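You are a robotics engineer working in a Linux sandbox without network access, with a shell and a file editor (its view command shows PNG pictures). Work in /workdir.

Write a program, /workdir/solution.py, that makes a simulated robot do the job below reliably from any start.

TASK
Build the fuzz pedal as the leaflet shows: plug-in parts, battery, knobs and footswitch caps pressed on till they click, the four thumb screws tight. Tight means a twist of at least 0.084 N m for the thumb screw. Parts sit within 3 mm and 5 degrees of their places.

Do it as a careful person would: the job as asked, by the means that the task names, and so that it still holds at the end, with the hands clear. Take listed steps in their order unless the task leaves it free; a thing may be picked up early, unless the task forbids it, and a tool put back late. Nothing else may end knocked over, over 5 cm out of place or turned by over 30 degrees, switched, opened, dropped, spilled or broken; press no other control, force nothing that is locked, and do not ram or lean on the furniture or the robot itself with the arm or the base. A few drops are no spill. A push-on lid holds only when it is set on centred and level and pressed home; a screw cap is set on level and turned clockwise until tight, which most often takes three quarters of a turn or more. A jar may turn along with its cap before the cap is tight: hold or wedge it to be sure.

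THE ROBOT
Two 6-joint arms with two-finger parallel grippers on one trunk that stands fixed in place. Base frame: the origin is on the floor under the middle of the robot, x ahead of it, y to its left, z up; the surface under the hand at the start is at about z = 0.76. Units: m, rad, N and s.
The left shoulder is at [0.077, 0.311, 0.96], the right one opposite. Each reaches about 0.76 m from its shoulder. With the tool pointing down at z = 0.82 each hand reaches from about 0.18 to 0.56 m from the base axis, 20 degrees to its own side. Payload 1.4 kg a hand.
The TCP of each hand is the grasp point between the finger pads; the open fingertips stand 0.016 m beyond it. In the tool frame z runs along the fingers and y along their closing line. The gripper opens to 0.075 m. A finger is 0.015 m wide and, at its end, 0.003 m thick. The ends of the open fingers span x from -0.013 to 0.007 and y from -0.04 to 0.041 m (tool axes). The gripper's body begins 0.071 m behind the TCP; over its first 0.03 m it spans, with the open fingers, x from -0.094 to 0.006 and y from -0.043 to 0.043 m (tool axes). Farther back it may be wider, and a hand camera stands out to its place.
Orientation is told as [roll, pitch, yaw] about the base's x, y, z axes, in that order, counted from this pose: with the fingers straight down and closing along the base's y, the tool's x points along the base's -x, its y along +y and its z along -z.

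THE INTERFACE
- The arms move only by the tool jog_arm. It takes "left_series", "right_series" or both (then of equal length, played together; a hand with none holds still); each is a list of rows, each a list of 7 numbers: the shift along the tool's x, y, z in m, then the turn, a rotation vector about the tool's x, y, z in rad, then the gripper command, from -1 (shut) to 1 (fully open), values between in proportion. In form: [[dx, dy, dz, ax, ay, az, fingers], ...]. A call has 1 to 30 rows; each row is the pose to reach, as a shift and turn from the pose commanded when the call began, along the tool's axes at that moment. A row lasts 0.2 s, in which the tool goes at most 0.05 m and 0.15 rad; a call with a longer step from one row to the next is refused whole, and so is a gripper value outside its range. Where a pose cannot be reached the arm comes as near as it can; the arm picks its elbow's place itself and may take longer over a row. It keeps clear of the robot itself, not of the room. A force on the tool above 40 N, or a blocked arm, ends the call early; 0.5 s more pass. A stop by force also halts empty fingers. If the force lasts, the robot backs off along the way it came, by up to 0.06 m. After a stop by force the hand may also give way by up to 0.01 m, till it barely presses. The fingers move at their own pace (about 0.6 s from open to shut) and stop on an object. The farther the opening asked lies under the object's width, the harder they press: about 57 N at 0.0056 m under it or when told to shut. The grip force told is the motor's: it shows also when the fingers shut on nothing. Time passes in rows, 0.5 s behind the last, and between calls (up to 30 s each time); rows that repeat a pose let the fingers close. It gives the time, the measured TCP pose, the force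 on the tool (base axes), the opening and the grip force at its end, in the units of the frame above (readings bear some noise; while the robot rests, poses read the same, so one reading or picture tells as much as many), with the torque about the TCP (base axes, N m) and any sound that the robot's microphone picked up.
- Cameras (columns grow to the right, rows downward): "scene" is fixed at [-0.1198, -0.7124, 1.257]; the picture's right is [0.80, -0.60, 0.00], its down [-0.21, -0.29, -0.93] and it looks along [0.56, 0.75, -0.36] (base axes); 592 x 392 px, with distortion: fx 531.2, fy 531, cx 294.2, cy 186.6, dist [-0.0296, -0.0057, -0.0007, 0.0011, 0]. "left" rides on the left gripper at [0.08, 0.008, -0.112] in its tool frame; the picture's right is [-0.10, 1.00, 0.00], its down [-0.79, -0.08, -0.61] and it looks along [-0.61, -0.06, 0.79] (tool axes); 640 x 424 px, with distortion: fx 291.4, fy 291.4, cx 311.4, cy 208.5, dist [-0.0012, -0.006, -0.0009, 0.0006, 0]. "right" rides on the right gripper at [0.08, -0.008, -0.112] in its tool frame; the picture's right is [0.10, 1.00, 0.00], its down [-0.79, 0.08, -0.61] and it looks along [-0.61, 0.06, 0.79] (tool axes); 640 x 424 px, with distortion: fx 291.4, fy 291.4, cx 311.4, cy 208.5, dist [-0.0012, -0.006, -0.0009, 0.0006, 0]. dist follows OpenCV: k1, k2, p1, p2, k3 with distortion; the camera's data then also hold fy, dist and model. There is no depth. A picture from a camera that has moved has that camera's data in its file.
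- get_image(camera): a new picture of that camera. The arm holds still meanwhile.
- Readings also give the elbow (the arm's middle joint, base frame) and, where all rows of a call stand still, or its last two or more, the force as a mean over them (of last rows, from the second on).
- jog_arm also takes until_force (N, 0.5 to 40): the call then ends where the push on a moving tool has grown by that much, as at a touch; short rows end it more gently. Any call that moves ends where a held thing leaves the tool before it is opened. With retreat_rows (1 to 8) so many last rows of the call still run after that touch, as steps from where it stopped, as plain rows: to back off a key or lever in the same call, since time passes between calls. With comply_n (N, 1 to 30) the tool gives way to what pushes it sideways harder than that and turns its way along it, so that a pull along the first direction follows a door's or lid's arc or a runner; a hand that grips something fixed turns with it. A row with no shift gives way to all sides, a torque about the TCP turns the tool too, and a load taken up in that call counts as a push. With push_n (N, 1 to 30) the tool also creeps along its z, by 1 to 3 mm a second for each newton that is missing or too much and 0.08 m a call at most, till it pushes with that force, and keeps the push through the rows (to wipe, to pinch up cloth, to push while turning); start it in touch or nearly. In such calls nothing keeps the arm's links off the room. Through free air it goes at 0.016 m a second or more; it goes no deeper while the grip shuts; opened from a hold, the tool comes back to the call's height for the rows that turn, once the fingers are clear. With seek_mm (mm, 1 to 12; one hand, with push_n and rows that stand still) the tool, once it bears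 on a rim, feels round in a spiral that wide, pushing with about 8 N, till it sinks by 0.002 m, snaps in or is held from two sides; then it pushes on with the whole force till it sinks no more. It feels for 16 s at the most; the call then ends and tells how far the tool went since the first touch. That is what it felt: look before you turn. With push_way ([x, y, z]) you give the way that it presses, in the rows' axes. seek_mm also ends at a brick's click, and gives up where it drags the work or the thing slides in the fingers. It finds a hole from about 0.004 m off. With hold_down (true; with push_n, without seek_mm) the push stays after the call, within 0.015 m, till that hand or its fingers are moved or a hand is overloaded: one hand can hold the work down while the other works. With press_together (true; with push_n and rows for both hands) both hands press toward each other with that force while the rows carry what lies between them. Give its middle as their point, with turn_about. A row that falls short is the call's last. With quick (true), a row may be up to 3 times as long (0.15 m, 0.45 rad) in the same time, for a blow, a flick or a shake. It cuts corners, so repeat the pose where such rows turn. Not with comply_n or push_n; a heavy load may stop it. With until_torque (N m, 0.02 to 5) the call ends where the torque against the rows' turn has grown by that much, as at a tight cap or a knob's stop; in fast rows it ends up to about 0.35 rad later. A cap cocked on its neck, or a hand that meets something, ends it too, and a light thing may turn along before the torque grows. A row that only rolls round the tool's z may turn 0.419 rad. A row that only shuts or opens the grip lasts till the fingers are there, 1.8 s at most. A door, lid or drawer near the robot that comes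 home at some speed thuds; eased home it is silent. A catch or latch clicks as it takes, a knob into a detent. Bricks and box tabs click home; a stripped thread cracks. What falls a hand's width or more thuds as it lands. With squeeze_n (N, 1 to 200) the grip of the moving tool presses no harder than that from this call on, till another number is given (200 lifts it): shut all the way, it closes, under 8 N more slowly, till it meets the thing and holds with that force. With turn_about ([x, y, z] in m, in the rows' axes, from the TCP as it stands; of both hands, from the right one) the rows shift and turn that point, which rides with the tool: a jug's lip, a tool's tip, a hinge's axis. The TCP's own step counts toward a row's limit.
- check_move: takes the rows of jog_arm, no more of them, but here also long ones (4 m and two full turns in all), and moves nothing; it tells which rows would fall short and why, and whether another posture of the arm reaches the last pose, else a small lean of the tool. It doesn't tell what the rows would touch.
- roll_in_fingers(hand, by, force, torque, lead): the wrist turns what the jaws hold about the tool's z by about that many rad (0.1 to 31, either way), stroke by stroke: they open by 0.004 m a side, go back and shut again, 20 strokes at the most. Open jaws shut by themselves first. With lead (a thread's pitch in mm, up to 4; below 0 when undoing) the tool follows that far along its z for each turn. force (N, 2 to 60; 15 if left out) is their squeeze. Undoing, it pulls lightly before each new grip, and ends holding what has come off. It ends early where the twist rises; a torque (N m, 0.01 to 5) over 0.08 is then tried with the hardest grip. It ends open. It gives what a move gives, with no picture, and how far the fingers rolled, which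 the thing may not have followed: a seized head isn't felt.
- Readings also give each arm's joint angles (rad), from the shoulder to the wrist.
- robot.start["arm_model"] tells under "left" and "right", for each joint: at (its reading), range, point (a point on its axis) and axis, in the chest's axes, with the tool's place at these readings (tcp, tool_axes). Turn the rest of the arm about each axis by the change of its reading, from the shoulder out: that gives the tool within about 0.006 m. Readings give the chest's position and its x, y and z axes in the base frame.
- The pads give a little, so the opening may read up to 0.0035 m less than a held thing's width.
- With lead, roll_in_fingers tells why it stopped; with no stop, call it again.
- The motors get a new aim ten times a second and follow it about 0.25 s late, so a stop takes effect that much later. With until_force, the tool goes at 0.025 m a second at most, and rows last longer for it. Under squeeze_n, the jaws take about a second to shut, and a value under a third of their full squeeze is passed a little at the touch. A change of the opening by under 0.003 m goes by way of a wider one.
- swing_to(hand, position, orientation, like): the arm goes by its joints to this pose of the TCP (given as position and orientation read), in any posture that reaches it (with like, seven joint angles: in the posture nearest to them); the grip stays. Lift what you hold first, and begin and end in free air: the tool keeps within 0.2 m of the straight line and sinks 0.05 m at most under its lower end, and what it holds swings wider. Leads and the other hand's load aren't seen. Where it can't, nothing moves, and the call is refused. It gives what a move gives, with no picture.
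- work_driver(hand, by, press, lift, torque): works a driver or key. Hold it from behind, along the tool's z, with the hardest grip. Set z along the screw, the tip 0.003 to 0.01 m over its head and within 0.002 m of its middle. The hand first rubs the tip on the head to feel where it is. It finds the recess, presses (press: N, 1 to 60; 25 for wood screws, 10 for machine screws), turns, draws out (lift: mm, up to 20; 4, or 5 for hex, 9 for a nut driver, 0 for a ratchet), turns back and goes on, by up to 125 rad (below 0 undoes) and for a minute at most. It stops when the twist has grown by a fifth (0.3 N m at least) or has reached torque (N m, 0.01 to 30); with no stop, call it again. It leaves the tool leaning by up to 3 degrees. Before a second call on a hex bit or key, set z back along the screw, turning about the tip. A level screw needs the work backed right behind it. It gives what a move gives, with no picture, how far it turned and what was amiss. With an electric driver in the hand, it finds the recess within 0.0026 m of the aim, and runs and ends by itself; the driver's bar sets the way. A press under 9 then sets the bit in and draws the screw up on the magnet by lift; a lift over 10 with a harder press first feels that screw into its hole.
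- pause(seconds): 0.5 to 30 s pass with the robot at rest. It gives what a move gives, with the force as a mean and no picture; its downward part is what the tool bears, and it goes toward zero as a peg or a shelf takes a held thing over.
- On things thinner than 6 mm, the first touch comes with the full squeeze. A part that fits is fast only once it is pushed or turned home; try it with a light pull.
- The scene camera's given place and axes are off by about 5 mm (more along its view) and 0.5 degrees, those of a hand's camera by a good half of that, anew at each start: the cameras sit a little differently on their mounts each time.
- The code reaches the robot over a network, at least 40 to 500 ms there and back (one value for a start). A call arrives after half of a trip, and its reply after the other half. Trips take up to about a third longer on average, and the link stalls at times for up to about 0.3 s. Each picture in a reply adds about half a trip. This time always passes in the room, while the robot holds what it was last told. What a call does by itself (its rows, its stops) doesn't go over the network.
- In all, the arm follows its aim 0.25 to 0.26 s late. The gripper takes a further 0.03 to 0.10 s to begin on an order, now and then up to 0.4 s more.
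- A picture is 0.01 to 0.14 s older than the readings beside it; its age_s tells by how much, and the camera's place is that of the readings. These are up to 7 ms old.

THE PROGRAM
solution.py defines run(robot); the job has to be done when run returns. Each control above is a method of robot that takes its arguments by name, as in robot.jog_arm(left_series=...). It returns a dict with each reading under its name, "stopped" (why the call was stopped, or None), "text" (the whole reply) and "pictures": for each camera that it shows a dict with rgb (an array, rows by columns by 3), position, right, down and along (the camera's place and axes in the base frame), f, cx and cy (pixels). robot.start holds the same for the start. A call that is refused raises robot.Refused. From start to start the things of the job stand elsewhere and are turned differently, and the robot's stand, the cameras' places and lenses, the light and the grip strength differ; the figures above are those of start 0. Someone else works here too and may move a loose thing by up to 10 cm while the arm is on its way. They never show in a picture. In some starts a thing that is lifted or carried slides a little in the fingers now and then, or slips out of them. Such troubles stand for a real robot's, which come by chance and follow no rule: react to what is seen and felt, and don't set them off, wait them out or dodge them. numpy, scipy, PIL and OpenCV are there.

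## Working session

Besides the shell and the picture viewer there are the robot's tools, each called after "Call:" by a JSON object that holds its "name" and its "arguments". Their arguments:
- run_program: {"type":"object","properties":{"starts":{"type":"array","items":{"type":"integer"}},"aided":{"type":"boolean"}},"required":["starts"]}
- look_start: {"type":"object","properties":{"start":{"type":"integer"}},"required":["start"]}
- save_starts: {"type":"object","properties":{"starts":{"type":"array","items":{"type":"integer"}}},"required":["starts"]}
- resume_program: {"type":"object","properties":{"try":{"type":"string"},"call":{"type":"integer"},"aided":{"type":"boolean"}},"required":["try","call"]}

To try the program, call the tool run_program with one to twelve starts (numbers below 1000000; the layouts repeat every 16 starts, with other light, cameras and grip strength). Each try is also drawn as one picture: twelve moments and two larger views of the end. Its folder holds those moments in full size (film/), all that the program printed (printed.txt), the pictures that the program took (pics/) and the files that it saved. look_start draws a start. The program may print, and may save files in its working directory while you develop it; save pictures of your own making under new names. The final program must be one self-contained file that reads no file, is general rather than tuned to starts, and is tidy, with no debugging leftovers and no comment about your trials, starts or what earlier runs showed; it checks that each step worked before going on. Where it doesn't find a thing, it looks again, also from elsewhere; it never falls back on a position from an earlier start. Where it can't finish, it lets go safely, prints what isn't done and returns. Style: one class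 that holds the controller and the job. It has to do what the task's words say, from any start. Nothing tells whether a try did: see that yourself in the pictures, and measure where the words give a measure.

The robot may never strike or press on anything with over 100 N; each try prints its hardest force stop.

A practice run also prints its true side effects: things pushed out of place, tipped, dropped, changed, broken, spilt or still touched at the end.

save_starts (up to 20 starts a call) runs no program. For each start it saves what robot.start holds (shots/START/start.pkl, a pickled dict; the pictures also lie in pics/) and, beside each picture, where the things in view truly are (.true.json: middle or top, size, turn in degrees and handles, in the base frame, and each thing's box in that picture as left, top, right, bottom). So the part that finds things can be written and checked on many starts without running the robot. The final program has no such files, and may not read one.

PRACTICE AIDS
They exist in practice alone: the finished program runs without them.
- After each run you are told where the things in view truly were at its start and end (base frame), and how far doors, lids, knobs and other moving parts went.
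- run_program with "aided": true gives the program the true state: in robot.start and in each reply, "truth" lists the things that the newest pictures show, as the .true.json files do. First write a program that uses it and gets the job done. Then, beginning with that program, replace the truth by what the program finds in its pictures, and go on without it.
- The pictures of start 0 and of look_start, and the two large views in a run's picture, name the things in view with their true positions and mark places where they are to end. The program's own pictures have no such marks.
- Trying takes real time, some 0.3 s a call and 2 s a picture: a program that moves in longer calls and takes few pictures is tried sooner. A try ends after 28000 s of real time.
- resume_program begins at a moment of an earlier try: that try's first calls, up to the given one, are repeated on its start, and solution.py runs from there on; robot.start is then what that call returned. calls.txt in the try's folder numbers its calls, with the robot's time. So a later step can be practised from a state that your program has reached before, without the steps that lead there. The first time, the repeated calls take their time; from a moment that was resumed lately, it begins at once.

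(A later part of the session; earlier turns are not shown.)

View /workdir/v/m1.png

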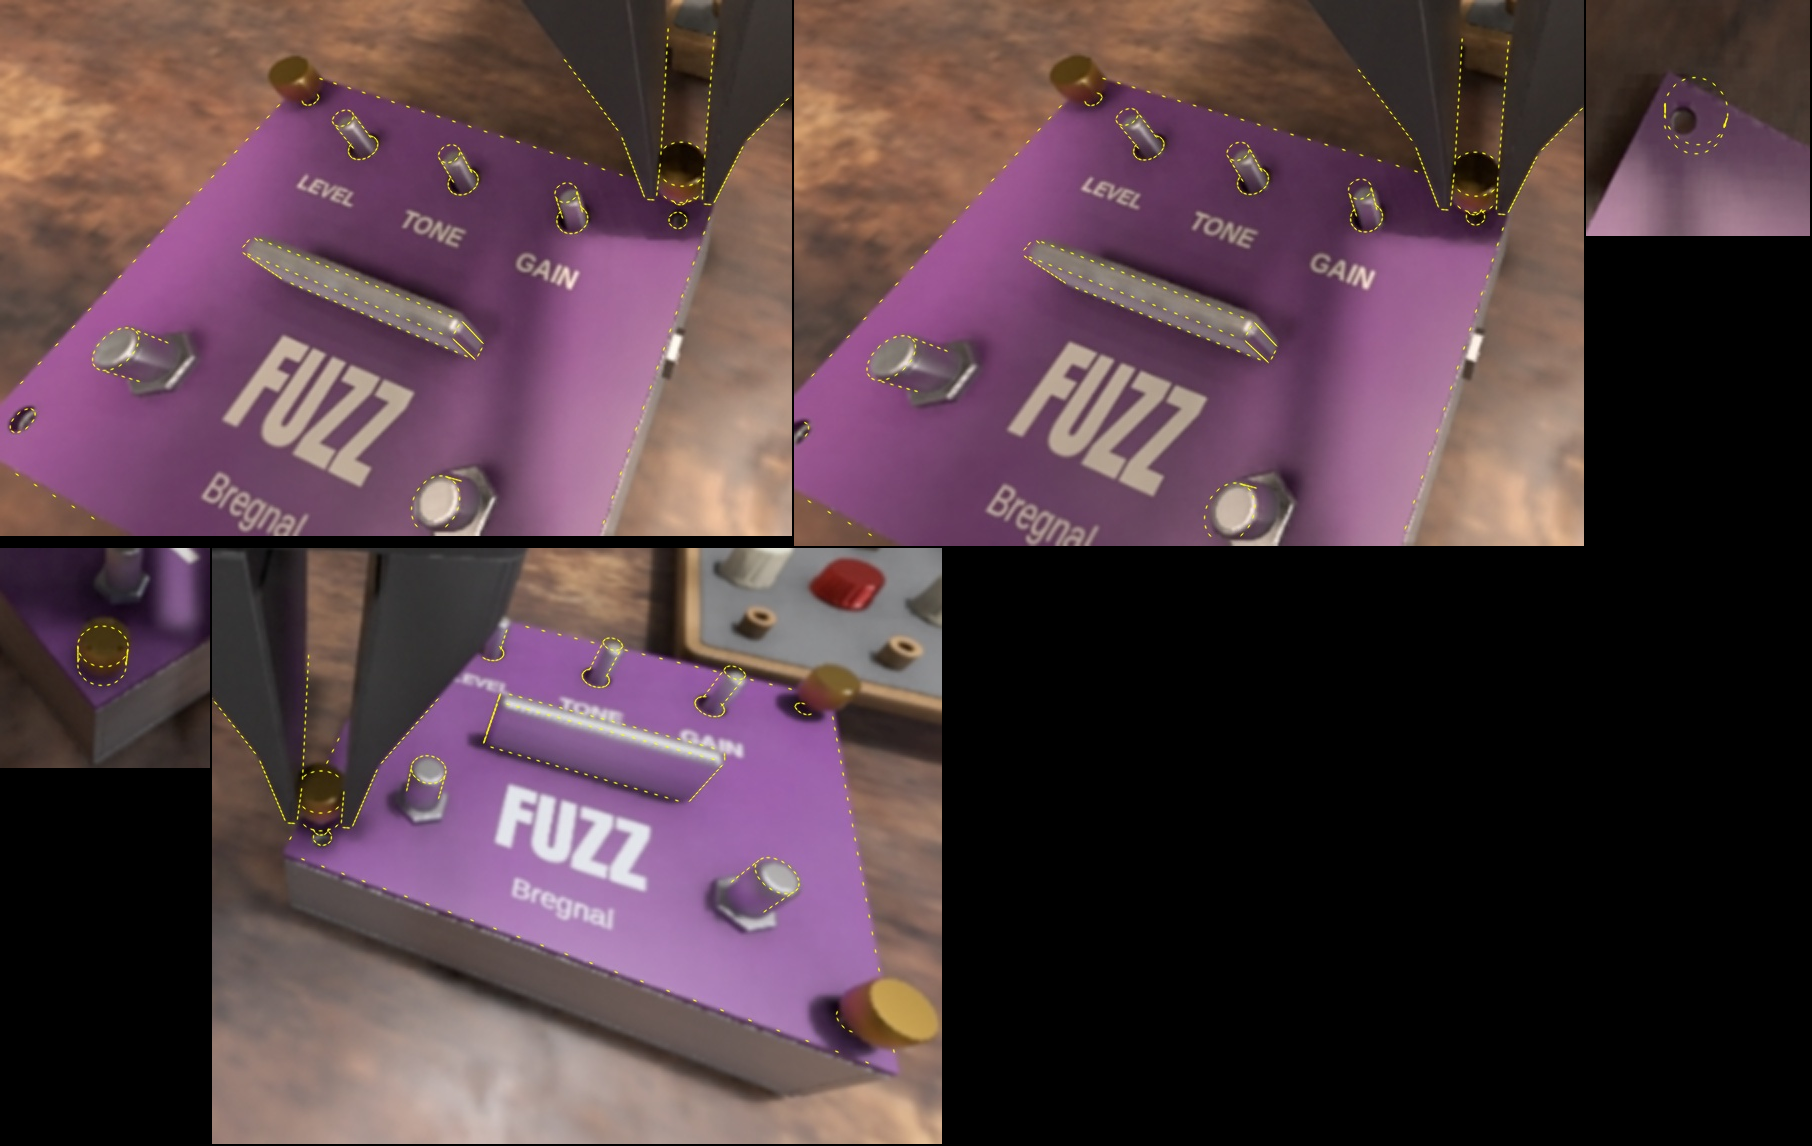

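```bash
cd /workdir; python3 dev/steps.py runs/025_start39 0 | cut -c1-200 | head -20; python3 dev/steps.py runs/025_start39 7 | cut -c1-160 | head -32; echo; python3 dev/steps.py runs/025_start46 7 | cut -c1-160 | head -40;  python3 dev/steps.py runs/025_start46 8 | cut -c1-160 | head -40
```

```text
   0 ===== survey left  cpu 1
   2 outline board True [615.88 174.71 791.29] yaw -1.9 tilt 0.0
  16 outline parts tray True [559.92 179.31 785.44] yaw 0.2 tilt 0.0
  16 cand battery 86 s0.68 c0.61 [535.6 218.6 785.1] t1 [86, 86, 85]
  16 cand relay 55 s0.77 c0.56 [554.9 110.6 785.2] t1 [55, 55, 55]
  16 cand capacitor 39 s0.71 c0.66 [486.8 110.6 786.9] t0 [39, 32, 29]
  16 cand capacitor 29 s0.66 c0.63 [464.3 137.9 786.2] t1 [29, 27, 6]
  16 cand chip 41 s0.63 c0.85 [534.6 164.0 784.7] t0 [41, 41, 41]
  16 cand transistor 13 s0.16 c0.35 [493.2 187.9 790.6] t90 [11, 11, 10]
  16 cand transistor 10 s0.15 c0.33 [541.7 139.1 790.5] t86 [9, 5, 5]
 248 ===== install left transistor cpu 106
 256 cand transistor 8 s0.27 c0.31 [497.6 184.4 789.6] t90 [7, 7, 6]
 263 cand transistor 5 s0.14 c0.31 [497.6 183.9 790.9] t91 [4, 3, 1]
 263 NOT THERE
 269 cand transistor 7 s0.17 c0.29 [497.0 186.4 790.6] t90 [7, 6, 6]
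 275 cand transistor 6 s0.20 c0.27 [499.0 187.0 789.2] t90 [6, 5, 5]
 282 cand transistor 7 s0.35 c0.22 [499.5 172.6 789.5] t90 [6, 6, 6]
 282 NOT THERE
 289 cand transistor 2 s0.25 c0.27 [563.3 214.4 784.2] t0 [2, 2, -1]
 289 NOT THERE
 295 cand transistor 7 s0.13 c0.34 [497.5 185.6 791.2] t89 [7, 6, 6]
 301 cand transistor 6 s0.22 c0.29 [498.0 185.5 789.7] t90 [5, 4, 4]
 308 cand transistor 4 s0.16 c0.30 [497.9 184.4 790.1] t90 [2, 1, 1]
 308 NOT THERE
 315 cand transistor 0 s0.09 c0.20 [555.1 239.9 784.1] t0 [-3, -5, -5]
 315 NOT THERE
 321 cand transistor 9 s0.30 c0.37 [497.4 186.9 789.3] t88 [9, 8, 8]
 328 cand transistor 5 s0.37 c0.19 [499.8 173.1 788.2] t90 [4, 4, 4]
 328 NOT THERE
 334 cand transistor 9 s0.30 c0.28 [497.9 171.0 789.6] t90 [5, 4, 4]
 341 cand transistor 7 s0.31 c0.24 [499.8 169.9 788.9] t90 [5, 5, 4]
 341 NOT THERE
 347 cand transistor 6 s0.25 c0.39 [485.8 179.2 788.5] t90 [6, 5, 4]
 354 cand transistor 5 s0.19 c0.26 [498.6 188.2 788.9] t90 [5, 4, 1]
 354 NOT THERE
 360 cand transistor 5 s0.20 c0.32 [491.0 213.0 786.4] t0 [4, 3, 3]
 367 cand transistor 7 s0.38 c0.30 [491.8 212.4 786.3] t7 [7, 5, 5]
 374 cand transistor 5 s0.26 c0.31 [491.2 213.3 786.5] t1 [5, 4, -6]
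 374 NOT THERE
 380 cand transistor 4 s0.10 c0.68 [670.3 258.5 786.1] t0 [4, 3, 3]
 386 cand transistor 8 s0.30 c0.30 [547.4 120.0 789.1] t89 [8, 8, 7]
 393 cand transistor 9 s0.48 c0.22 [548.8 124.5 789.5] t91 [9, 8, 8]

 268 ===== install left transistor cpu 125
 276 cand transistor 14 s0.47 c0.36 [515.9 145.1 787.3] t3 [14, 14, 14]
 283 cand transistor 13 s0.38 c0.45 [515.0 142.2 788.4] t6 [12, 12, 12]
 283 plan transistor direct contact [0.0 0.0 11.3] w 9.7 lean 2 10 room 9
 292 gripped 8.7 pre: transistor s0.37 n42 u0.6 calls 9
 294 lifted 8.7 transistor unseen [1.6 0.0 23.2]
 297  aim True board s0.57 n410 u4.3  [0.1 -1.4 17.9][-0.1 -0.2 -0.4]
 301  aim True board s0.57 n409 u1.8  [0.4 -0.1 9.2][0.3 0.0 -0.3]
 307   down [-0.4 1.1 3.5][0.4 0.1 0.1] [0.6 -2.0 3.3]
 310   !! None heard: snap
 311 ENTERED transistor
 314 ===== install left transistor cpu 141
 321 cand transistor 8 s0.17 c0.51 [533.4 251.2 790.5] t90 [8, 5, 5]
 328 cand transistor 11 s0.22 c0.47 [532.5 250.6 793.8] t96 [10, 10, 2]
 328 NOT THERE
 334 cand transistor 9 s0.19 c0.31 [531.7 249.1 791.3] t90 [9, 9, 7]
 341 cand transistor 15 s0.30 c0.60 [531.4 250.7 791.4] t90 [14, 14, 14]
 347 cand transistor 19 s0.26 c0.56 [531.4 250.4 792.6] t94 [18, 18, 18]
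 347 plan transistor REST [295.83 264.26 765.36] yaw 144.0 tilt 90.0 contact [0.0 0.0 9.8] w 9.7 lean 14 10 room 9
Setback: the fingers did not close on the transistor.
 361 RECOVER None 0.2
 371 sits True [-0.4 0.8 -0.5][-0.3 -0.3 -0.6] board s0.52 n379 u1.4 ; board s0.56 n358 u1.5
 378 cand transistor 2 s0.18 c0.19 [527.2 248.6 785.7] t0 [-2, -2, -3]
 378 NOT THERE
 384 cand transistor 24 s0.36 c0.71 [502.2 334.8 763.8] t91 [22, 19, 19]
 391 cand transistor 12 s0.26 c0.51 [501.9 335.6 765.0] t91 [12, 12, 12]
 398 cand transistor 18 s0.26 c0.53 [501.6 335.5 765.3] t91 [17, 17, 16]
Setback: the transistor lies where it cannot be gripped.
 398 RECOVER None 75.1
 406 sits True [-0.4 0.4 -0.6][0.2 -0.4 -0.5] board s0.55 n394 u2.3 ; board s0.56 n354 u2.2
 413 cand transistor 14 s0.26 c0.53 [502.4 335.2 764.5] t90 [14, 14, 13]
 420 cand transistor 16 s0.22 c0.50 [502.5 335.1 764.3] t90 [15, 15, 14]
 420 NOT THERE
 426 cand transistor 15 s0.15 c0.57 [501.6 334.7 764.2] t90 [14, 14, 11]
 433 cand transistor 14 s0.24 c0.51 [502.4 334.9 764.6] t91 [14, 13, 13]
 440 cand transistor 16 s0.23 c0.49 [503.1 334.8 764.5] t90 [16, 15, 15]
 440 NOT THERE
 446 cand transistor 14 s0.16 c0.52 [503.0 334.2 763.4] t91 [13, 12, 8]
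 453 cand transistor 11 s0.18 c0.32 [502.6 326.5 765.0] t90 [11, 10, 9]
 460 cand transistor 13 s0.13 c0.38 [504.5 321.1 765.6] t92 [12, 11, 9]
 460 NOT THERE
 466 cand transistor 7 s0.04 c0.41 [499.5 324.9 774.9] t180 [3, 2, 0]
 473 cand transistor 11 s0.16 c0.41 [503.1 325.1 772.3] t180 [11, 10, 9]
 480 cand transistor 14 s0.21 c0.48 [502.4 335.2 764.5] t90 [14, 12, 12]
 480 NOT THERE
 486 cand transistor 7 s0.10 c0.42 [542.3 329.5 759.5] t0 [7, 6, 6]
 493 cand transistor 6 s0.12 c0.39 [541.2 330.0 758.8] t0 [6, 4, 2]
 500 cand transistor 9 s0.14 c0.41 [540.8 330.5 758.7] t1 [8, 6, 6]
 500 NOT THERE
 506 cand transistor 9 s0.06 c0.45 [499.7 323.0 774.5] t177 [9, 5, 4]
 513 cand transistor 11 s0.18 c0.51 [502.1 335.5 764.6] t91 [11, 11, 9]
```

```bash
cd /workdir; python3 dev/steps.py runs/025_start45 7 full| cut -c1-160 | head -70;  python3 dev/steps.py runs/025_start45 8 full | cut -c1-160 | head -70
```

```text
 316 ===== install left transistor cpu 86
 324 cand transistor 10 s0.34 c0.33 [490.8 182.2 788.7] t91 [7, 6, 5]
 331 cand transistor 7 s0.26 c0.25 [491.4 165.9 789.1] t90 [5, 5, 3]
 331 NOT THERE
 337 cand transistor 9 s0.16 c0.30 [529.2 134.0 788.0] t90 [8, 8, 7]
 344 cand transistor 10 s0.33 c0.27 [540.3 120.3 788.0] t90 [8, 8, 8]
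 351 cand transistor 6 s0.22 c0.25 [540.4 118.1 787.7] t93 [6, 6, 6]
 351 NOT THERE
 357 cand transistor 12 s0.43 c0.33 [491.3 181.6 787.1] t91 [11, 10, 7]
 364 cand transistor 7 s0.38 c0.22 [492.2 169.4 785.5] t77 [5, 5, 4]
 364 NOT THERE
 370 cand transistor 9 s0.17 c0.36 [490.4 184.0 787.7] t88 [9, 9, 9]
 376 cand transistor 9 s0.34 c0.31 [491.1 167.7 787.1] t90 [9, 9, 8]
 383 cand transistor 8 s0.32 c0.25 [493.1 180.7 786.4] t88 [5, 3, 1]
 383 NOT THERE
 389 cand transistor 10 s0.35 c0.34 [491.9 184.1 786.2] t83 [10, 10, 9]
 396 cand transistor 9 s0.35 c0.28 [491.8 166.6 786.3] t82 [7, 7, 6]
 396 NOT THERE
 402 cand transistor 12 s0.43 c0.39 [491.4 184.7 787.1] t88 [12, 12, 11]
 409 cand transistor 10 s0.32 c0.33 [492.2 183.8 786.8] t88 [10, 6, 4]
 416 cand transistor 7 s0.21 c0.27 [490.8 165.8 787.6] t90 [7, 6, 6]
 416 NOT THERE
 422 cand transistor 11 s0.41 c0.33 [491.3 168.1 786.9] t91 [9, 9, 9]
 429 cand transistor 9 s0.36 c0.27 [492.1 166.5 785.9] t83 [7, 7, 6]
 429 NOT THERE
 435 cand transistor 7 s0.14 c0.42 [476.5 177.9 786.0] t90 [6, 5, 4]
 442 cand transistor 10 s0.37 c0.30 [491.0 168.0 786.2] t90 [8, 7, 7]
 449 cand transistor 2 s0.13 c0.31 [476.7 167.9 787.3] t94 [2, 1, 0]
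 449 NOT THERE
 455 cand transistor 10 s0.17 c0.78 [459.1 260.5 780.7] t0 [8, 8, 7]
 461 cand transistor -2 s0.16 c0.02 [459.4 263.3 782.8] t1 [-2, -5, -5]
 461 NOT THERE
 467 cand transistor 1 s0.20 c0.14 [349.4 274.3 758.5] t0 [1, 1, 1]
 467 NOT THERE
 473 cand transistor 4 s0.13 c0.72 [664.0 254.2 781.7] t0 [3, 2, 2]
 479 cand transistor 10 s0.15 c0.31 [620.8 88.1 796.5] t179 [10, 10, 9]
 485 cand transistor 22 s0.51 c0.65 [619.6 90.7 781.2] t1 [22, 6, 5]
 485 plan transistor direct contact [0.0 0.0 12.4] w 9.7 lean 32 33 room 9
 497 gripped 9.0 pre: transistor s0.29 n50 u1.1 calls 12
 499 lifted 8.9 transistor unseen [3.9 -0.0 21.4]
 502  aim True board s0.57 n377 u2.4  [2.7 -0.2 18.0][-0.1 -0.3 0.0]
 510  lined 8 [0.7 0.1 9.4][0.3 1.1 2.1]
 511  aim True board s0.59 n376 u2.7  [0.8 -0.1 9.5][0.3 1.0 2.1]
 518  lined 7 [1.2 -1.3 7.2][0.1 1.3 2.8]
 519   down [2.3 -2.0 4.3][-0.3 -0.2 0.3] [1.0 1.4 5.3]
 520   push 7 [2.0 -1.3 3.8][-0.2 -0.2 0.2] [-0.4 0.3 4.5]
 521   push 10 [1.7 -0.5 3.0][0.0 -0.1 0.2] [0.0 0.9 7.2]
 522   push 13 [1.0 0.4 2.1][0.2 -0.1 0.2] [1.5 -1.2 13.2]
 523   push 16 [-1.8 2.8 -0.3][0.6 0.4 0.3] [0.6 -1.5 13.6]
 524   push 1 [-1.0 0.9 1.5][0.2 0.3 0.2] [1.3 -2.0 1.2]
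 525   down [-0.8 0.2 1.5][-0.1 0.2 0.2] [-0.1 0.7 5.5]
 526   push 7 [-1.2 0.8 1.1][0.0 0.3 0.2] [-1.6 -0.3 5.5]
 527   push 10 [-1.4 1.3 0.7][0.2 0.3 0.2] [0.6 -1.0 9.2]
 528   push 13 [-1.4 1.6 0.4][0.3 0.3 0.2] [1.5 -1.5 11.9]
 529   push 16 [-1.8 2.0 -0.2][0.4 0.4 0.2] [2.3 -1.3 15.0]
 530   push 20 [-2.9 3.1 -1.5][0.5 0.5 0.3] [1.2 -1.0 17.0]
 531   !! None heard: snap
 531   push 24 [-5.2 5.1 -3.8][0.9 0.9 0.3] [0.5 -1.8 21.3]
 532   push 1 [-1.2 0.8 0.8][-0.1 0.1 0.3] [0.7 -0.2 1.3]
 532 ENTERED transistor
 535 ===== install left transistor cpu 183
 542 cand transistor 27 s0.60 c0.74 [557.2 126.9 781.4] t1 [27, 26, 25]
 542 plan transistor direct contact [0.0 0.0 12.4] w 9.7 lean 17 17 room 9
 558 gripped 8.6 pre: transistor s0.67 n39 u1.2 calls 16
 560 lifted 8.6 transistor unseen [-4.8 0.0 25.4]
 562  aim True board s0.63 n414 u5.9  [-3.2 1.6 13.3][0.3 0.8 -0.0]
 570  lined 8 [0.3 0.1 9.7][1.3 0.5 -2.8]
 571  aim True board s0.62 n395 u1.8  [0.2 -0.1 9.5][1.2 0.6 -2.7]
 573  lined 2 [-0.1 0.3 7.4][0.1 0.0 0.1]
 574   down [-0.3 0.5 3.7][0.2 0.1 -0.1] [-0.6 -0.3 3.7]
 575   push 7 [-1.6 -0.2 2.4][-0.1 0.5 -0.1] [-0.4 0.0 4.4]
 576   push 10 [-2.7 -0.6 0.3][-0.2 0.9 -0.1] [0.2 0.2 6.9]
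 577   !! None heard: snap
 577   push 13 [-3.6 -0.8 -3.0][-0.3 1.2 -0.1] [-0.3 1.5 9.9]
 578   push 1 [-1.6 -0.4 -1.4][-0.1 0.7 0.1] [-0.1 -1.8 2.1]
 578 ENTERED transistor
```

```bash
cd /workdir; ls runs/025_start39 | grep -v jpg | tr '\n' ' '; cat runs/025_start45/printed.txt | cut -c1-300; ls dev cache; python3 - <<'E'
import sys; sys.path.insert(0,'dev')
from runner import *
b=thaw('runs/025_start39/ck16.pkl')
tile([overlay(b,v,[],scale=1) for v in b.views[1:8]],3,'v/m2.png')
E
```

```text
ca1003_transistor.pkl ca1010_transistor.pkl ca1016_transistor.pkl ca1023_transistor.pkl ca1029_transistor.pkl ca1035_transistor.pkl ca1041_transistor.pkl ca1047_transistor.pkl ca1053_transistor.pkl ca1059_transistor.pkl ca1065_transistor.pkl ca1080_transistor.pkl ca1086_transistor.pkl ca1093_transistor.pkl ca1099_transistor.pkl ca1106_transistor.pkl ca1112_transistor.pkl ca1119_transistor.pkl ca1126_transistor.pkl ca1133_transistor.pkl ca1139_transistor.pkl ca1146_transistor.pkl ca1153_transistor.pkl ca1159_transistor.pkl ca1165_transistor.pkl ca1171_transistor.pkl ca1178_transistor.pkl ca1185_transistor.pkl ca1191_transistor.pkl ca1203_transistor.pkl ca1209_transistor.pkl ca1215_transistor.pkl ca1222_transistor.pkl ca1228_transistor.pkl ca1234_transistor.pkl ca1240_transistor.pkl ca1246_transistor.pkl ca1253_transistor.pkl ca1259_transistor.pkl ca1265_transistor.pkl ca1271_transistor.pkl ca1277_transistor.pkl ca1283_transistor.pkl ca1289_transistor.pkl ca1295_transistor.pkl ca1301_transistor.pkl ca1316_transistor.pkl ca1323_transistor.pkl ca1330_transistor.pkl ca1336_transistor.pkl ca1343_transistor.pkl ca1349_transistor.pkl ca1356_transistor.pkl ca1363_transistor.pkl ca1369_transistor.pkl ca1376_transistor.pkl ca1382_transistor.pkl ca1389_transistor.pkl ca1396_transistor.pkl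 ca1402_transistor.pkl ca1408_transistor.pkl ca1414_transistor.pkl ca1420_transistor.pkl ca1426_transistor.pkl ca1439_transistor.pkl ca1445_transistor.pkl ca1451_transistor.pkl ca1458_transistor.pkl ca1464_transistor.pkl ca1471_transistor.pkl ca1477_transistor.pkl ca1483_transistor.pkl ca1490_transistor.pkl ca1496_transistor.pkl ca1503_transistor.pkl ca1509_transistor.pkl ca1515_transistor.pkl ca1521_transistor.pkl ca1527_transistor.pkl ca1533_transistor.pkl ca1539_transistor.pkl ca1545_transistor.pkl ca16_transistor.pkl ca256_transistor.pkl ca263_transistor.pkl ca269_transistor.pkl ca275_transistor.pkl ca282_transistor.pkl ca289_transistor.pkl ca295_transistor.pkl ca301_transistor.pkl ca308_transistor.pkl ca315_transistor.pkl ca321_transistor.pkl ca328_transistor.pkl ca334_transistor.pkl ca341_transistor.pkl ca347_transistor.pkl ca354_transistor.pkl ca360_transistor.pkl ca367_transistor.pkl ca374_transistor.pkl ca380_transistor.pkl ca386_transistor.pkl ca393_transistor.pkl ca400_transistor.pkl ca407_transistor.pkl ca413_transistor.pkl ca420_transistor.pkl ca426_transistor.pkl ca433_transistor.pkl ca439_transistor.pkl ca445_transistor.pkl ca451_transistor.pkl ca457_transistor.pkl ca464_transistor.pkl ca470_transistor.pkl ca476_transistor.pkl ca482_transistor.pkl ca495_transistor.pkl ca501_transistor.pkl ca507_transistor.pkl ca513_transistor.pkl ca519_transistor.pkl ca534_transistor.pkl ca541_transistor.pkl ca547_transistor.pkl ca554_transistor.pkl ca560_transistor.pkl ca567_transistor.pkl ca574_transistor.pkl ca581_transistor.pkl ca587_transistor.pkl ca593_transistor.pkl ca600_transistor.pkl ca606_transistor.pkl ca612_transistor.pkl ca619_transistor.pkl ca626_transistor.pkl ca632_transistor.pkl ca638_transistor.pkl ca645_transistor.pkl ca651_transistor.pkl ca658_transistor.pkl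 ca664_transistor.pkl ca677_transistor.pkl ca683_transistor.pkl ca689_transistor.pkl ca696_transistor.pkl ca702_transistor.pkl ca709_transistor.pkl ca715_transistor.pkl ca721_transistor.pkl ca728_transistor.pkl ca735_transistor.pkl ca742_transistor.pkl ca748_transistor.pkl ca754_transistor.pkl ca760_transistor.pkl ca766_transistor.pkl ca772_transistor.pkl ca778_transistor.pkl ca784_transistor.pkl ca799_transistor.pkl ca806_transistor.pkl ca813_transistor.pkl ca820_transistor.pkl ca827_transistor.pkl ca833_transistor.pkl ca840_transistor.pkl ca847_transistor.pkl ca854_transistor.pkl ca861_transistor.pkl ca867_transistor.pkl ca873_transistor.pkl ca880_transistor.pkl ca887_transistor.pkl ca894_transistor.pkl ca900_transistor.pkl ca907_transistor.pkl ca913_transistor.pkl ca919_transistor.pkl ca926_transistor.pkl ca933_transistor.pkl ca939_transistor.pkl ca946_transistor.pkl ca959_transistor.pkl ca965_transistor.pkl ca971_transistor.pkl ca978_transistor.pkl ca984_transistor.pkl ca991_transistor.pkl ca997_transistor.pkl calls.pkl calls.txt ck126.pkl ck1545.pkl ck1546.pkl ck159.pkl ck16.pkl ck201.pkl ck248.pkl ck50.pkl ck88.pkl film film.png log.txt pics printed.txt solution.py surve 16, fetch 30, boar 30, capa 37, capa 110, chip 52, rela 41, tran 219, tran 46, batt 81, surve 17, fetch 29, pane 57, scre 43, scre 35, scre 38, scre 36, tight 170, tight 59, tight 63, tight 67, knob 95, knob 42, knob 35, cap 35, cap 43, park 0, park 1
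Setback: the battery has slipped out of the fingers. | Setback: the pedal is not where it was. | Setback: the pedal is not where it was. | Setback: the pedal is not where it was. | Setback: the fingers did not close on the pedal. | The pedal is built.
cache:
0left.pkl
0right.pkl
10left.pkl
10right.pkl
11left.pkl
11right.pkl
12left.pkl
12right.pkl
13left.pkl
13right.pkl
14left.pkl
14right.pkl
15left.pkl
15right.pkl
1left.pkl
1right.pkl
2left.pkl
2right.pkl
3left.pkl
3right.pkl
4left.pkl
4right.pkl
5left.pkl
5right.pkl
6left.pkl
6right.pkl
7left.pkl
7right.pkl
8left.pkl
8right.pkl
9left.pkl
9right.pkl
held_1.pkl
held_10.pkl
held_11.pkl
held_13.pkl
held_14.pkl
held_15.pkl
held_2.pkl
held_3.pkl
held_4.pkl
held_6.pkl
held_8.pkl
held_9.pkl
held_all.pkl
k2a.txt
k2b.txt
sm_l.txt
sm_r.txt
tr9.pkl

dev:
__pycache__
a_geom.py
align.py
an24.py
armfit.py
base.py
build.py
c1.py
cam.py
e1.py
e2.py
e3.py
e4.py
ed.py
f1.py
f2.py
f3.py
f4.py
fake.py
g1.py
g2.py
g3.py
g4.py
k1.py
k2.py
k3.py
k4.py
k5.py
k6.py
k7.py
k8.py
kin.py
last.py
m1.py
m2.py
m3.py
m4.py
m5.py
mont.py
orth.py
prof.py
rp.py
runner.py
sf.py
sfm.py
shapefit.py
smoke.py
snap19.py
steps.py
t1.py
t10.py
t11.py
t12.py
t13.py
t14.py
t15.py
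t16.py
t17.py
t18.py
t19.py
t2.py
t20.py
t21.py
t22.py
t23.py
t24.py
t25.py
t26.py
t3.py
t4.py
t5.py
t6.py
t7.py
t8.py
t9.py
tr.py
truth.py
u1.py
u2.py
u3.py
u4.py
u5.py
views11.pkl
views15.pkl
views3.pkl
vis.py
x1.py
x10.py
x11.py
x12.py
x13.py
x2.py
x3.py
x4.py
x5.py
x6.py
x7.py
x8.py
x9.py
zoom.py
```

View /workdir/v/m2.png

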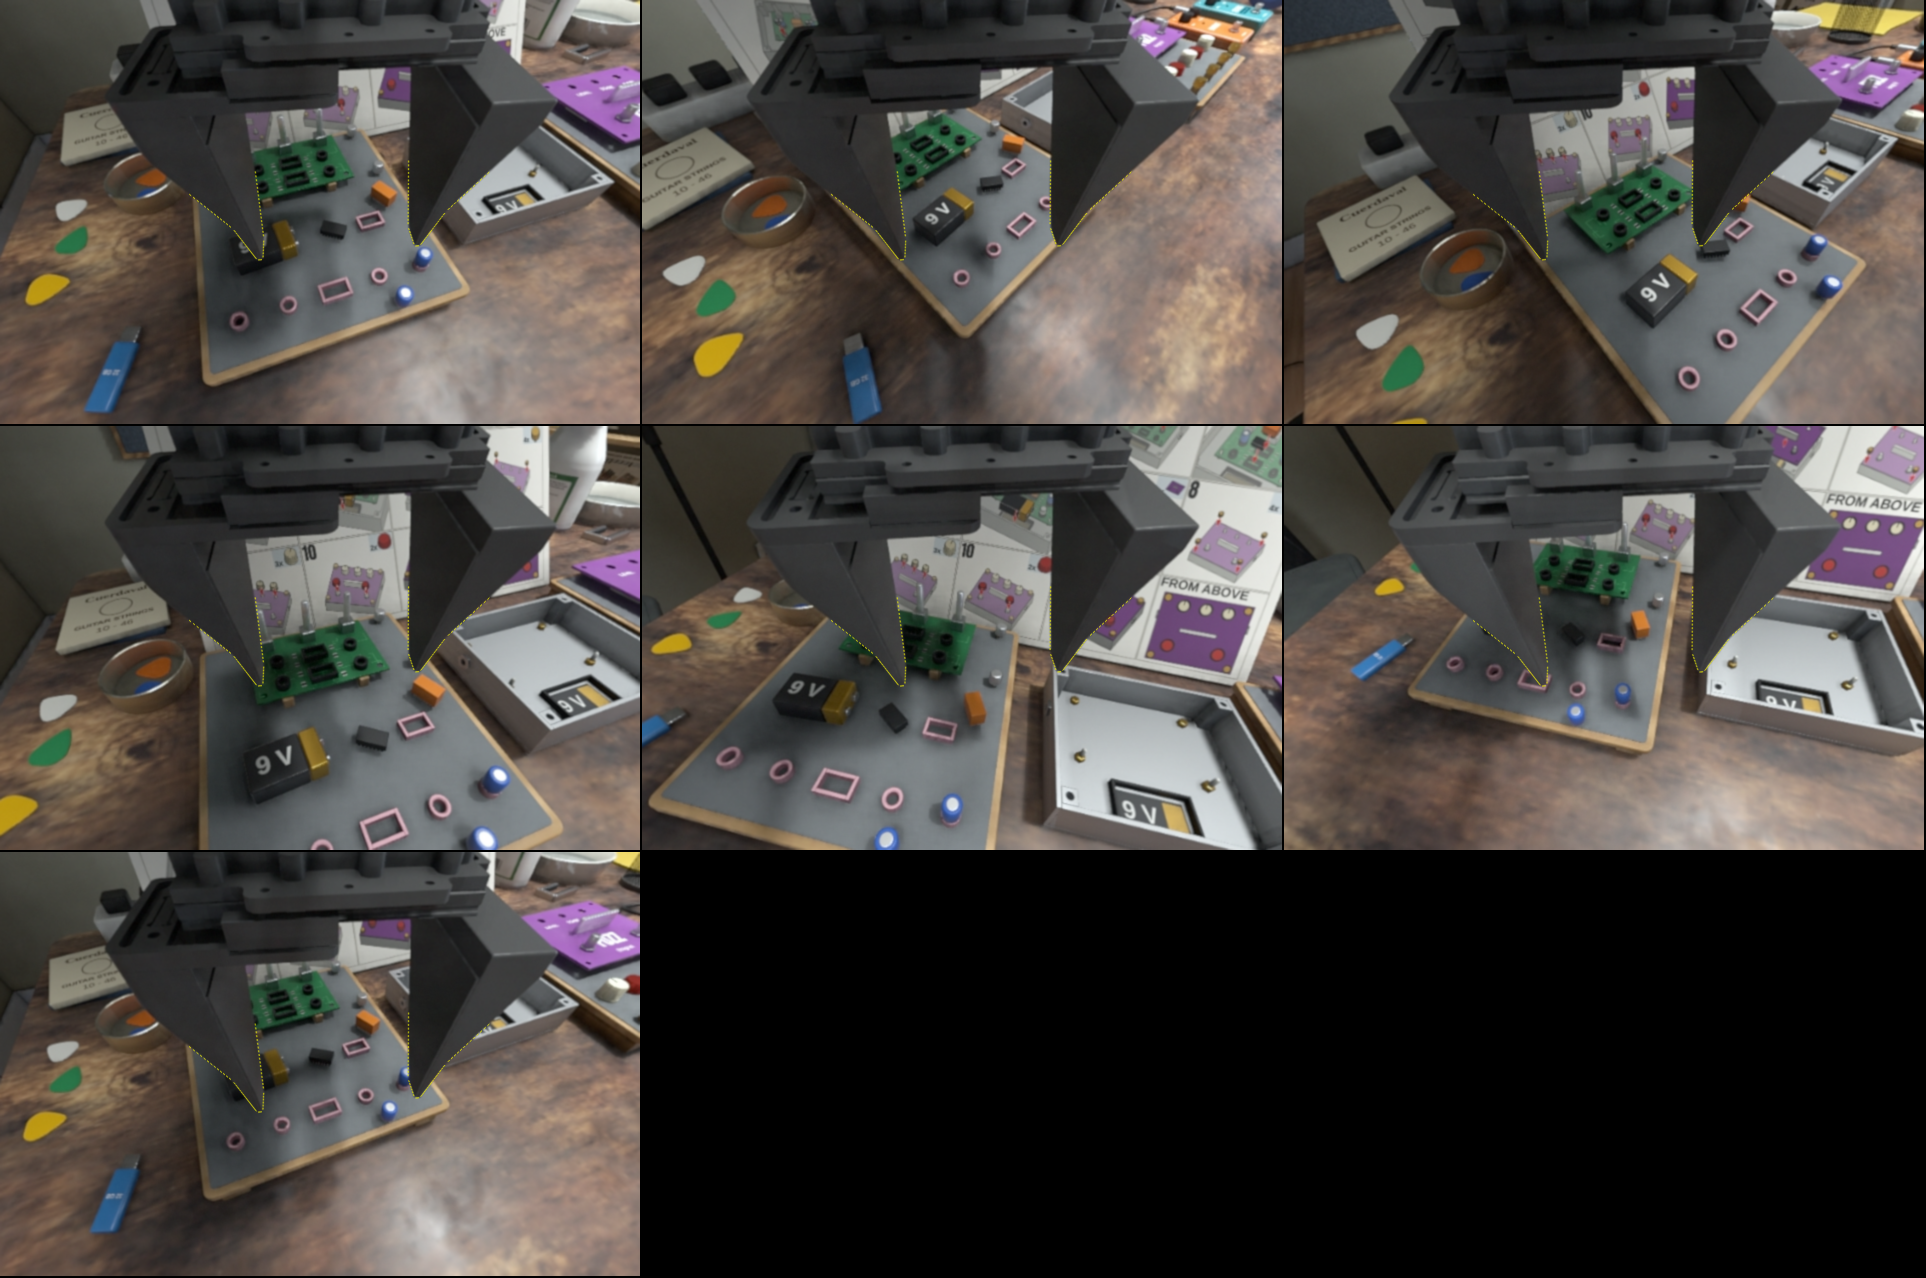

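```bash
cd /workdir; cat dev/truth.py; ls -t dev/*.py | head -12 | tr '\n' ' '; ls -d runs/02[0-5]* runs/01[5-9]* | tr '\n' ' '; cat dev/steps.py; df -h /workdir | tail -1; du -sh runs
```

```text
import json,glob,numpy as np
NAME={'circuit board':'board','pedal face panel':'panel','amplifier chip':'chip','pedal battery':'battery','thumb screw':'screw','pedal knob':'knob','footswitch cap':'cap'}
def truth(S):
    out=[]
    for f in glob.glob(f'/workdir/shots/{S}/pics/*.true.json'):
        for t in json.load(open(f))['things']:
            t['name']=NAME.get(t['name'],t['name'])
            if not any(u['name']==t['name'] and u['centre']==t['centre'] for u in out): out.append(t)
    for t in out:
        if S==10 and t['centre'][:2]==[0.504,0.15]: t.update(centre=[0.507,0.115,0.791],tilt=90)
        if S==13 and t['name']=='chip': t.update(centre=[0.549,0.111,0.791])
    return out
dev/smoke.py dev/x13.py dev/e4.py dev/k8.py dev/k7.py dev/k6.py dev/k5.py dev/k4.py dev/k3.py dev/k2.py dev/steps.py dev/an24.py runs/015_start1 runs/015_start2 runs/016_start1 runs/017_start1 runs/017_start2 runs/017_start4 runs/018_start0 runs/018_start1 runs/018_start2 runs/018_start3 runs/018_start4 runs/018_start5 runs/019_start0 runs/019_start10 runs/019_start2 runs/019_start3 runs/019_start5 runs/019_start7 runs/019_start9 runs/020_start2 runs/021_start0 runs/023_start19 runs/024_start1 runs/024_start10 runs/024_start11 runs/024_start13 runs/024_start14 runs/024_start15 runs/024_start2 runs/024_start3 runs/024_start4 runs/024_start6 runs/024_start8 runs/024_start9 runs/025_start32 runs/025_start35 runs/025_start37 runs/025_start38 runs/025_start39 runs/025_start41 runs/025_start42 runs/025_start43 runs/025_start44 runs/025_start45 runs/025_start46 runs/025_start47 import sys,re
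d=sys.argv[1]; k=int(sys.argv[2]); full=len(sys.argv)>3
n=-1
for l in open(d+'/log.txt'):
    if '=====' in l: n+=1
    if n==k and (full or not re.search(r' push (7|10|13|1) | lined |down .*\] \[.*-\d\.\d\]$',l)): print(l.rstrip()[:175])
/dev/vda        252G   19G   63G  23% /
16G	runs
```

```bash
cd /workdir; grep -l "candidates" dev/*.py | tr '\n' ' '; cat dev/snap19.py | head -40; cat dev/an24.py | head -40; ls shots | tr '\n' ' '
```

```text
dev/snap19.py dev/t13.py dev/t20.py dev/t21.py dev/t22.py dev/t23.py dev/t24.py dev/t9.py dev/tr.py dev/u4.py dev/x3.py """light snapshots of every candidates() call in the 019 runs"""
from runner import *
import glob
from multiprocessing import Pool
c0=PedalBuilder.candidates
def one(S):
    d=f'/workdir/runs/019_start{S}'; calls=read_calls(d)
    def cand(b,t,views,*a):
        if len(views)<7: freeze(b,f'{d}/ca{b.robot.n}.pkl',(t,views,a))
        return c0(b,t,views,*a)
    PedalBuilder.candidates=cand; prog.ATTEMPTS=2; prog.print=lambda *a:None
    cks=sorted(int(os.path.basename(f)[2:-4]) for f in glob.glob(d+'/ck*.pkl'))
    for ck in cks:
        r=Replay(d); r.n=ck; b=thaw(f'{d}/ck{ck}.pkl',r)
        for v in b.views: pass
        seats=[s for s in (b.inner if S in(0,3,9,10) else b.outer) if s.thing is None]
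        if not seats or seats[0].name in DECKS: continue
        try: b.install(b.left if S in(0,3,9,10) else b.right,seats[0])
        except (Done,Setback) as e: print(S,ck,e)
with Pool(2) as p: p.map(one,[0,3,9,10],1)
import re,sys
for d in sys.argv[1:]:
    print('#####',d)
    cur=None
    out=[]
    for l in open(d+'/log.txt'):
        if '=====' in l:
            if cur: print(' '.join(out))
            cur='tighten' in l; out=[]; last=None; lastturn=None
            continue
        if not cur: continue
        if 'Setback' in l: out.append('\n   '+l.strip()+'\n')
        m=re.search(r'SEE .* z (\S+) moved .*TRUE \[(\S+), (\S+), (\S+)\] yaw (\S+) tilt (\S+) PANEL .* yaw (\S+) tilt',l)
        if m:
            y=float(m[5])-float(m[7])
            if last is None: out.append(f'@{m[2]},{m[3]} z{m[1]}/{m[4][-2:]} tilt{m[6]}:')
            else: out.append(f'{lastturn}>{(last-y+20)%360-20:.0f}°z{m[1]}/{m[4][-1:]}p{float(m[7])+90:.0f} |')
            last=y
        m=re.search(r' turn (\d+) (.*) yaw (\S+) off .* Tz (\S+) w (\S+) grip (\S+)(.*)',l)
        if m: lastturn=f"{m[1]}{'s' if 'short' in m[2] else 'u' if 'until' in m[2] else ''}{'!' if 'stopped' in m[7] else ''} T{float(m[4])*100:.0f}"+(' CRACK' if 'crack' in l else '')
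        m=re.search(r'more \[(\S+), (\S+)\]',l)
        if m: lastturn+=f',{float(m[1])*100:.0f},{float(m[2])*100:.0f}'
0 1 10 11 12 13 14 15 2 3 4 5 6 7 8 9 
```

```bash
cd /workdir; cat dev/t22.py dev/t24.py | head -90; python3 - <<'E'
import sys; sys.path.insert(0,'dev')
from truth import *
for S in range(16):
    T=truth(S); tr=[t for t in T if 'tray' in t['name'] and t['centre'][1]>0]
    print(S,[ (t['name'],t['centre']) for t in tr][:1],[(t['centre'],t.get('tilt')) for t in T if 'transistor' in t['name']])
E
```

```text
"""reruns candidates() on snapshots: t22.py RUNGLOB names..."""
from runner import *
import glob
from multiprocessing import Pool
names=[a for a in sys.argv[2:] if a!='v']
def one(f):
    b=pickle.load(open(f,'rb'))
    if b.extra[0].name not in names: return []
    b=thaw(f); t,views,a=b.extra
    r=b.candidates(t,views,*a)
    if not r: print(f,'none'); return []
    g=r[0]; riv=[x for x in r if abs(tilt_of(x.pose)-tilt_of(g.pose))>0.7 or np.linalg.norm(x.pose[:3,3]-g.pose[:3,3])>0.005]
    print(f[14:],t.name,len(views),f'm{g.merit:.0f} s{g.support:.2f} c{g.tinted:.2f}',(g.pose[:3,3]*1000).round(),f't{tilt_of(g.pose)/DEG:.0f}',*([f'| rival {riv[0].merit:.0f} t{tilt_of(riv[0].pose)/DEG:.0f} d{np.linalg.norm(riv[0].pose[:3,3]-g.pose[:3,3])*1000:.0f}'] if riv else []),flush=True)
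    v=views[-1]; c=project(v,apply(g.pose,t.shape.middle)); im=overlay(b,v,[],3,np.r_[c-30,c+30].astype(int),0.6,[(t.shape,g.pose)]); cv2.putText(im,f[23:-4]+f' {g.merit:.0f}',(2,12),0,0.45,(255,255,255)); return [im]
fs=sorted(glob.glob(f'/workdir/runs/{sys.argv[1]}/ca*[0-9].pkl'),key=lambda f:(os.path.dirname(f),int(os.path.basename(f)[2:-4])))
with Pool(2) as p: ims=sum(p.map(one,fs,4),[])
tile(ims[:56],8,'/workdir/v/t22.png')
from runner import *
from multiprocessing import Pool
cases=[]
for f,lying in (('019_start9/ca245',1),('019_start9/ca268',1),('019_start9/ca291',1),('019_start10/ca489',1),('019_start0/ca306',0),('019_start0/ca379',0),('019_start3/ca427',0),('019_start3/ca466',0),('019_start9/ca310',0),('019_start10/ca623',0),('019_start10/ca646',0)):
    b=thaw(f'/workdir/runs/{f}.pkl'); t,views,a=b.extra
    r=b.candidates(t,views,*a); g=next(x for x in r if (tilt_of(x.pose)>1)==lying)
    cases.append((lying,[(v,b.blockers(v,t,g.pose[:3,3])) for v in views],g.pose))
def score(p):
    r,lo,hi,pr,p0,foot=p
    sh=make_shape(cylinder(0,0,r,lo,hi,'silver')+cylinder(0,0,pr,p0,lo,foot=foot))
    out=[]
    for lying,s,pose in cases:
        f=match(s,sh,pose,doubt(0.8,0.8,4,4)); f=match(s,sh,f.pose,doubt(0.4,0.4,2,2)); out.append(f.merit/1.73)
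    return np.array(out)
base=[4.9,5.1,14.5,2.3,0,True]
trials=[base]
for i,vals in ((0,(4.7,5.1)),(1,(4.6,4.85,5.35)),(2,(14.2,14.8,15.1)),(3,(1.9,2.6,2.9)),(4,(-0.5,0.4)),(5,(False,))):
    trials+=[base[:i]+[v]+base[i+1:] for v in vals]
with Pool(2) as p:
    for t,s in zip(trials,p.map(score,trials)): print(t,s[:4].mean().round(1),s[4:].mean().round(1),s.round(0))
0 [] [([0.478, 0.139, 0.793], 0), ([0.553, 0.208, 0.793], 0)]
1 [] [([0.476, 0.261, 0.793], 0), ([0.52, 0.167, 0.793], 0)]
2 [] [([0.489, 0.246, 0.794], 0), ([0.489, 0.144, 0.794], 0)]
3 [] [([0.473, 0.18, 0.793], 0), ([0.538, 0.167, 0.793], 0)]
4 [] [([0.435, 0.242, 0.793], 0), ([0.475, 0.124, 0.793], 0)]
5 [] [([0.525, 0.172, 0.793], 0), ([0.521, 0.102, 0.793], 0)]
6 [] [([0.489, 0.246, 0.794], 0), ([0.545, 0.146, 0.793], 0)]
7 [] [([0.654, 0.102, 0.793], 0), ([0.592, 0.099, 0.793], 0)]
8 [] [([0.538, 0.094, 0.793], 0)]
9 [] [([0.573, 0.255, 0.793], 0), ([0.498, 0.232, 0.791], 90)]
10 [] [([0.573, 0.101, 0.793], 0), ([0.507, 0.115, 0.791], 90)]
11 [] [([0.615, 0.236, 0.793], 0), ([0.489, 0.144, 0.794], 0)]
12 [] [([0.474, 0.208, 0.793], 0), ([0.575, 0.09, 0.793], 0)]
13 [] [([0.562, 0.13, 0.793], 0), ([0.624, 0.094, 0.793], 0)]
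14 [] [([0.502, 0.249, 0.793], 0), ([0.489, 0.144, 0.794], 0)]
15 [] [([0.542, 0.169, 0.793], 0), ([0.489, 0.177, 0.793], 14)]
```

```bash
cd /workdir; cat > dev/w1.py <<'E'
"""labelled survey views of transistors"""
from runner import *
from truth import truth
import glob
def labelled(d):
    S=int(d.split('start')[1])%16
    cks=sorted(int(os.path.basename(f)[2:-4]) for f in glob.glob(d+'/ck*.pkl'))
    b=thaw(f'{d}/ck{cks[0]}.pkl'); T=truth(S)
    ref=[(t,u) for t in b.left.parts if t.pose is not None and t.name in('relay','battery') for u in T if u['name']==t.name]
    off=np.mean([apply(t.pose,t.shape.middle)-u['centre'] for t,u in ref],0)
    return b,[(np.array(u['centre'])+off,u.get('tilt')) for u in T if u['name']=='transistor']
if __name__=='__main__':
    ims=[]
    for d in sorted(glob.glob('/workdir/runs/025_*')):
        b,L=labelled(d)
        for p,tilt in L:
            row=[]
            vs=[v for v in b.views[1:] if inside(v,project(v,p),22) and not silhouette(v,v.gripper,v.pose@v.tool,3)[tuple(project(v,p).astype(int)[::-1])]]
            for v in sorted(vs,key=lambda v:np.linalg.norm(p-v.pose[:3,3]))[:3]:
                c=project(v,p); im=overlay(b,v,[],3.5,np.r_[c-22,c+22].astype(int),0.7); cv2.putText(im,d[-2:]+f' {np.linalg.norm(p-v.pose[:3,3])*100:.0f}',(2,12),0,0.45,(255,255,255)); row.append(im)
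            ims+=row+[np.zeros((154,154,3),np.uint8)]*(3-len(row))
    tile(ims,12,'/workdir/v/m3.png')
E
cd dev; python3 w1.py
```

```text
(no output)
```

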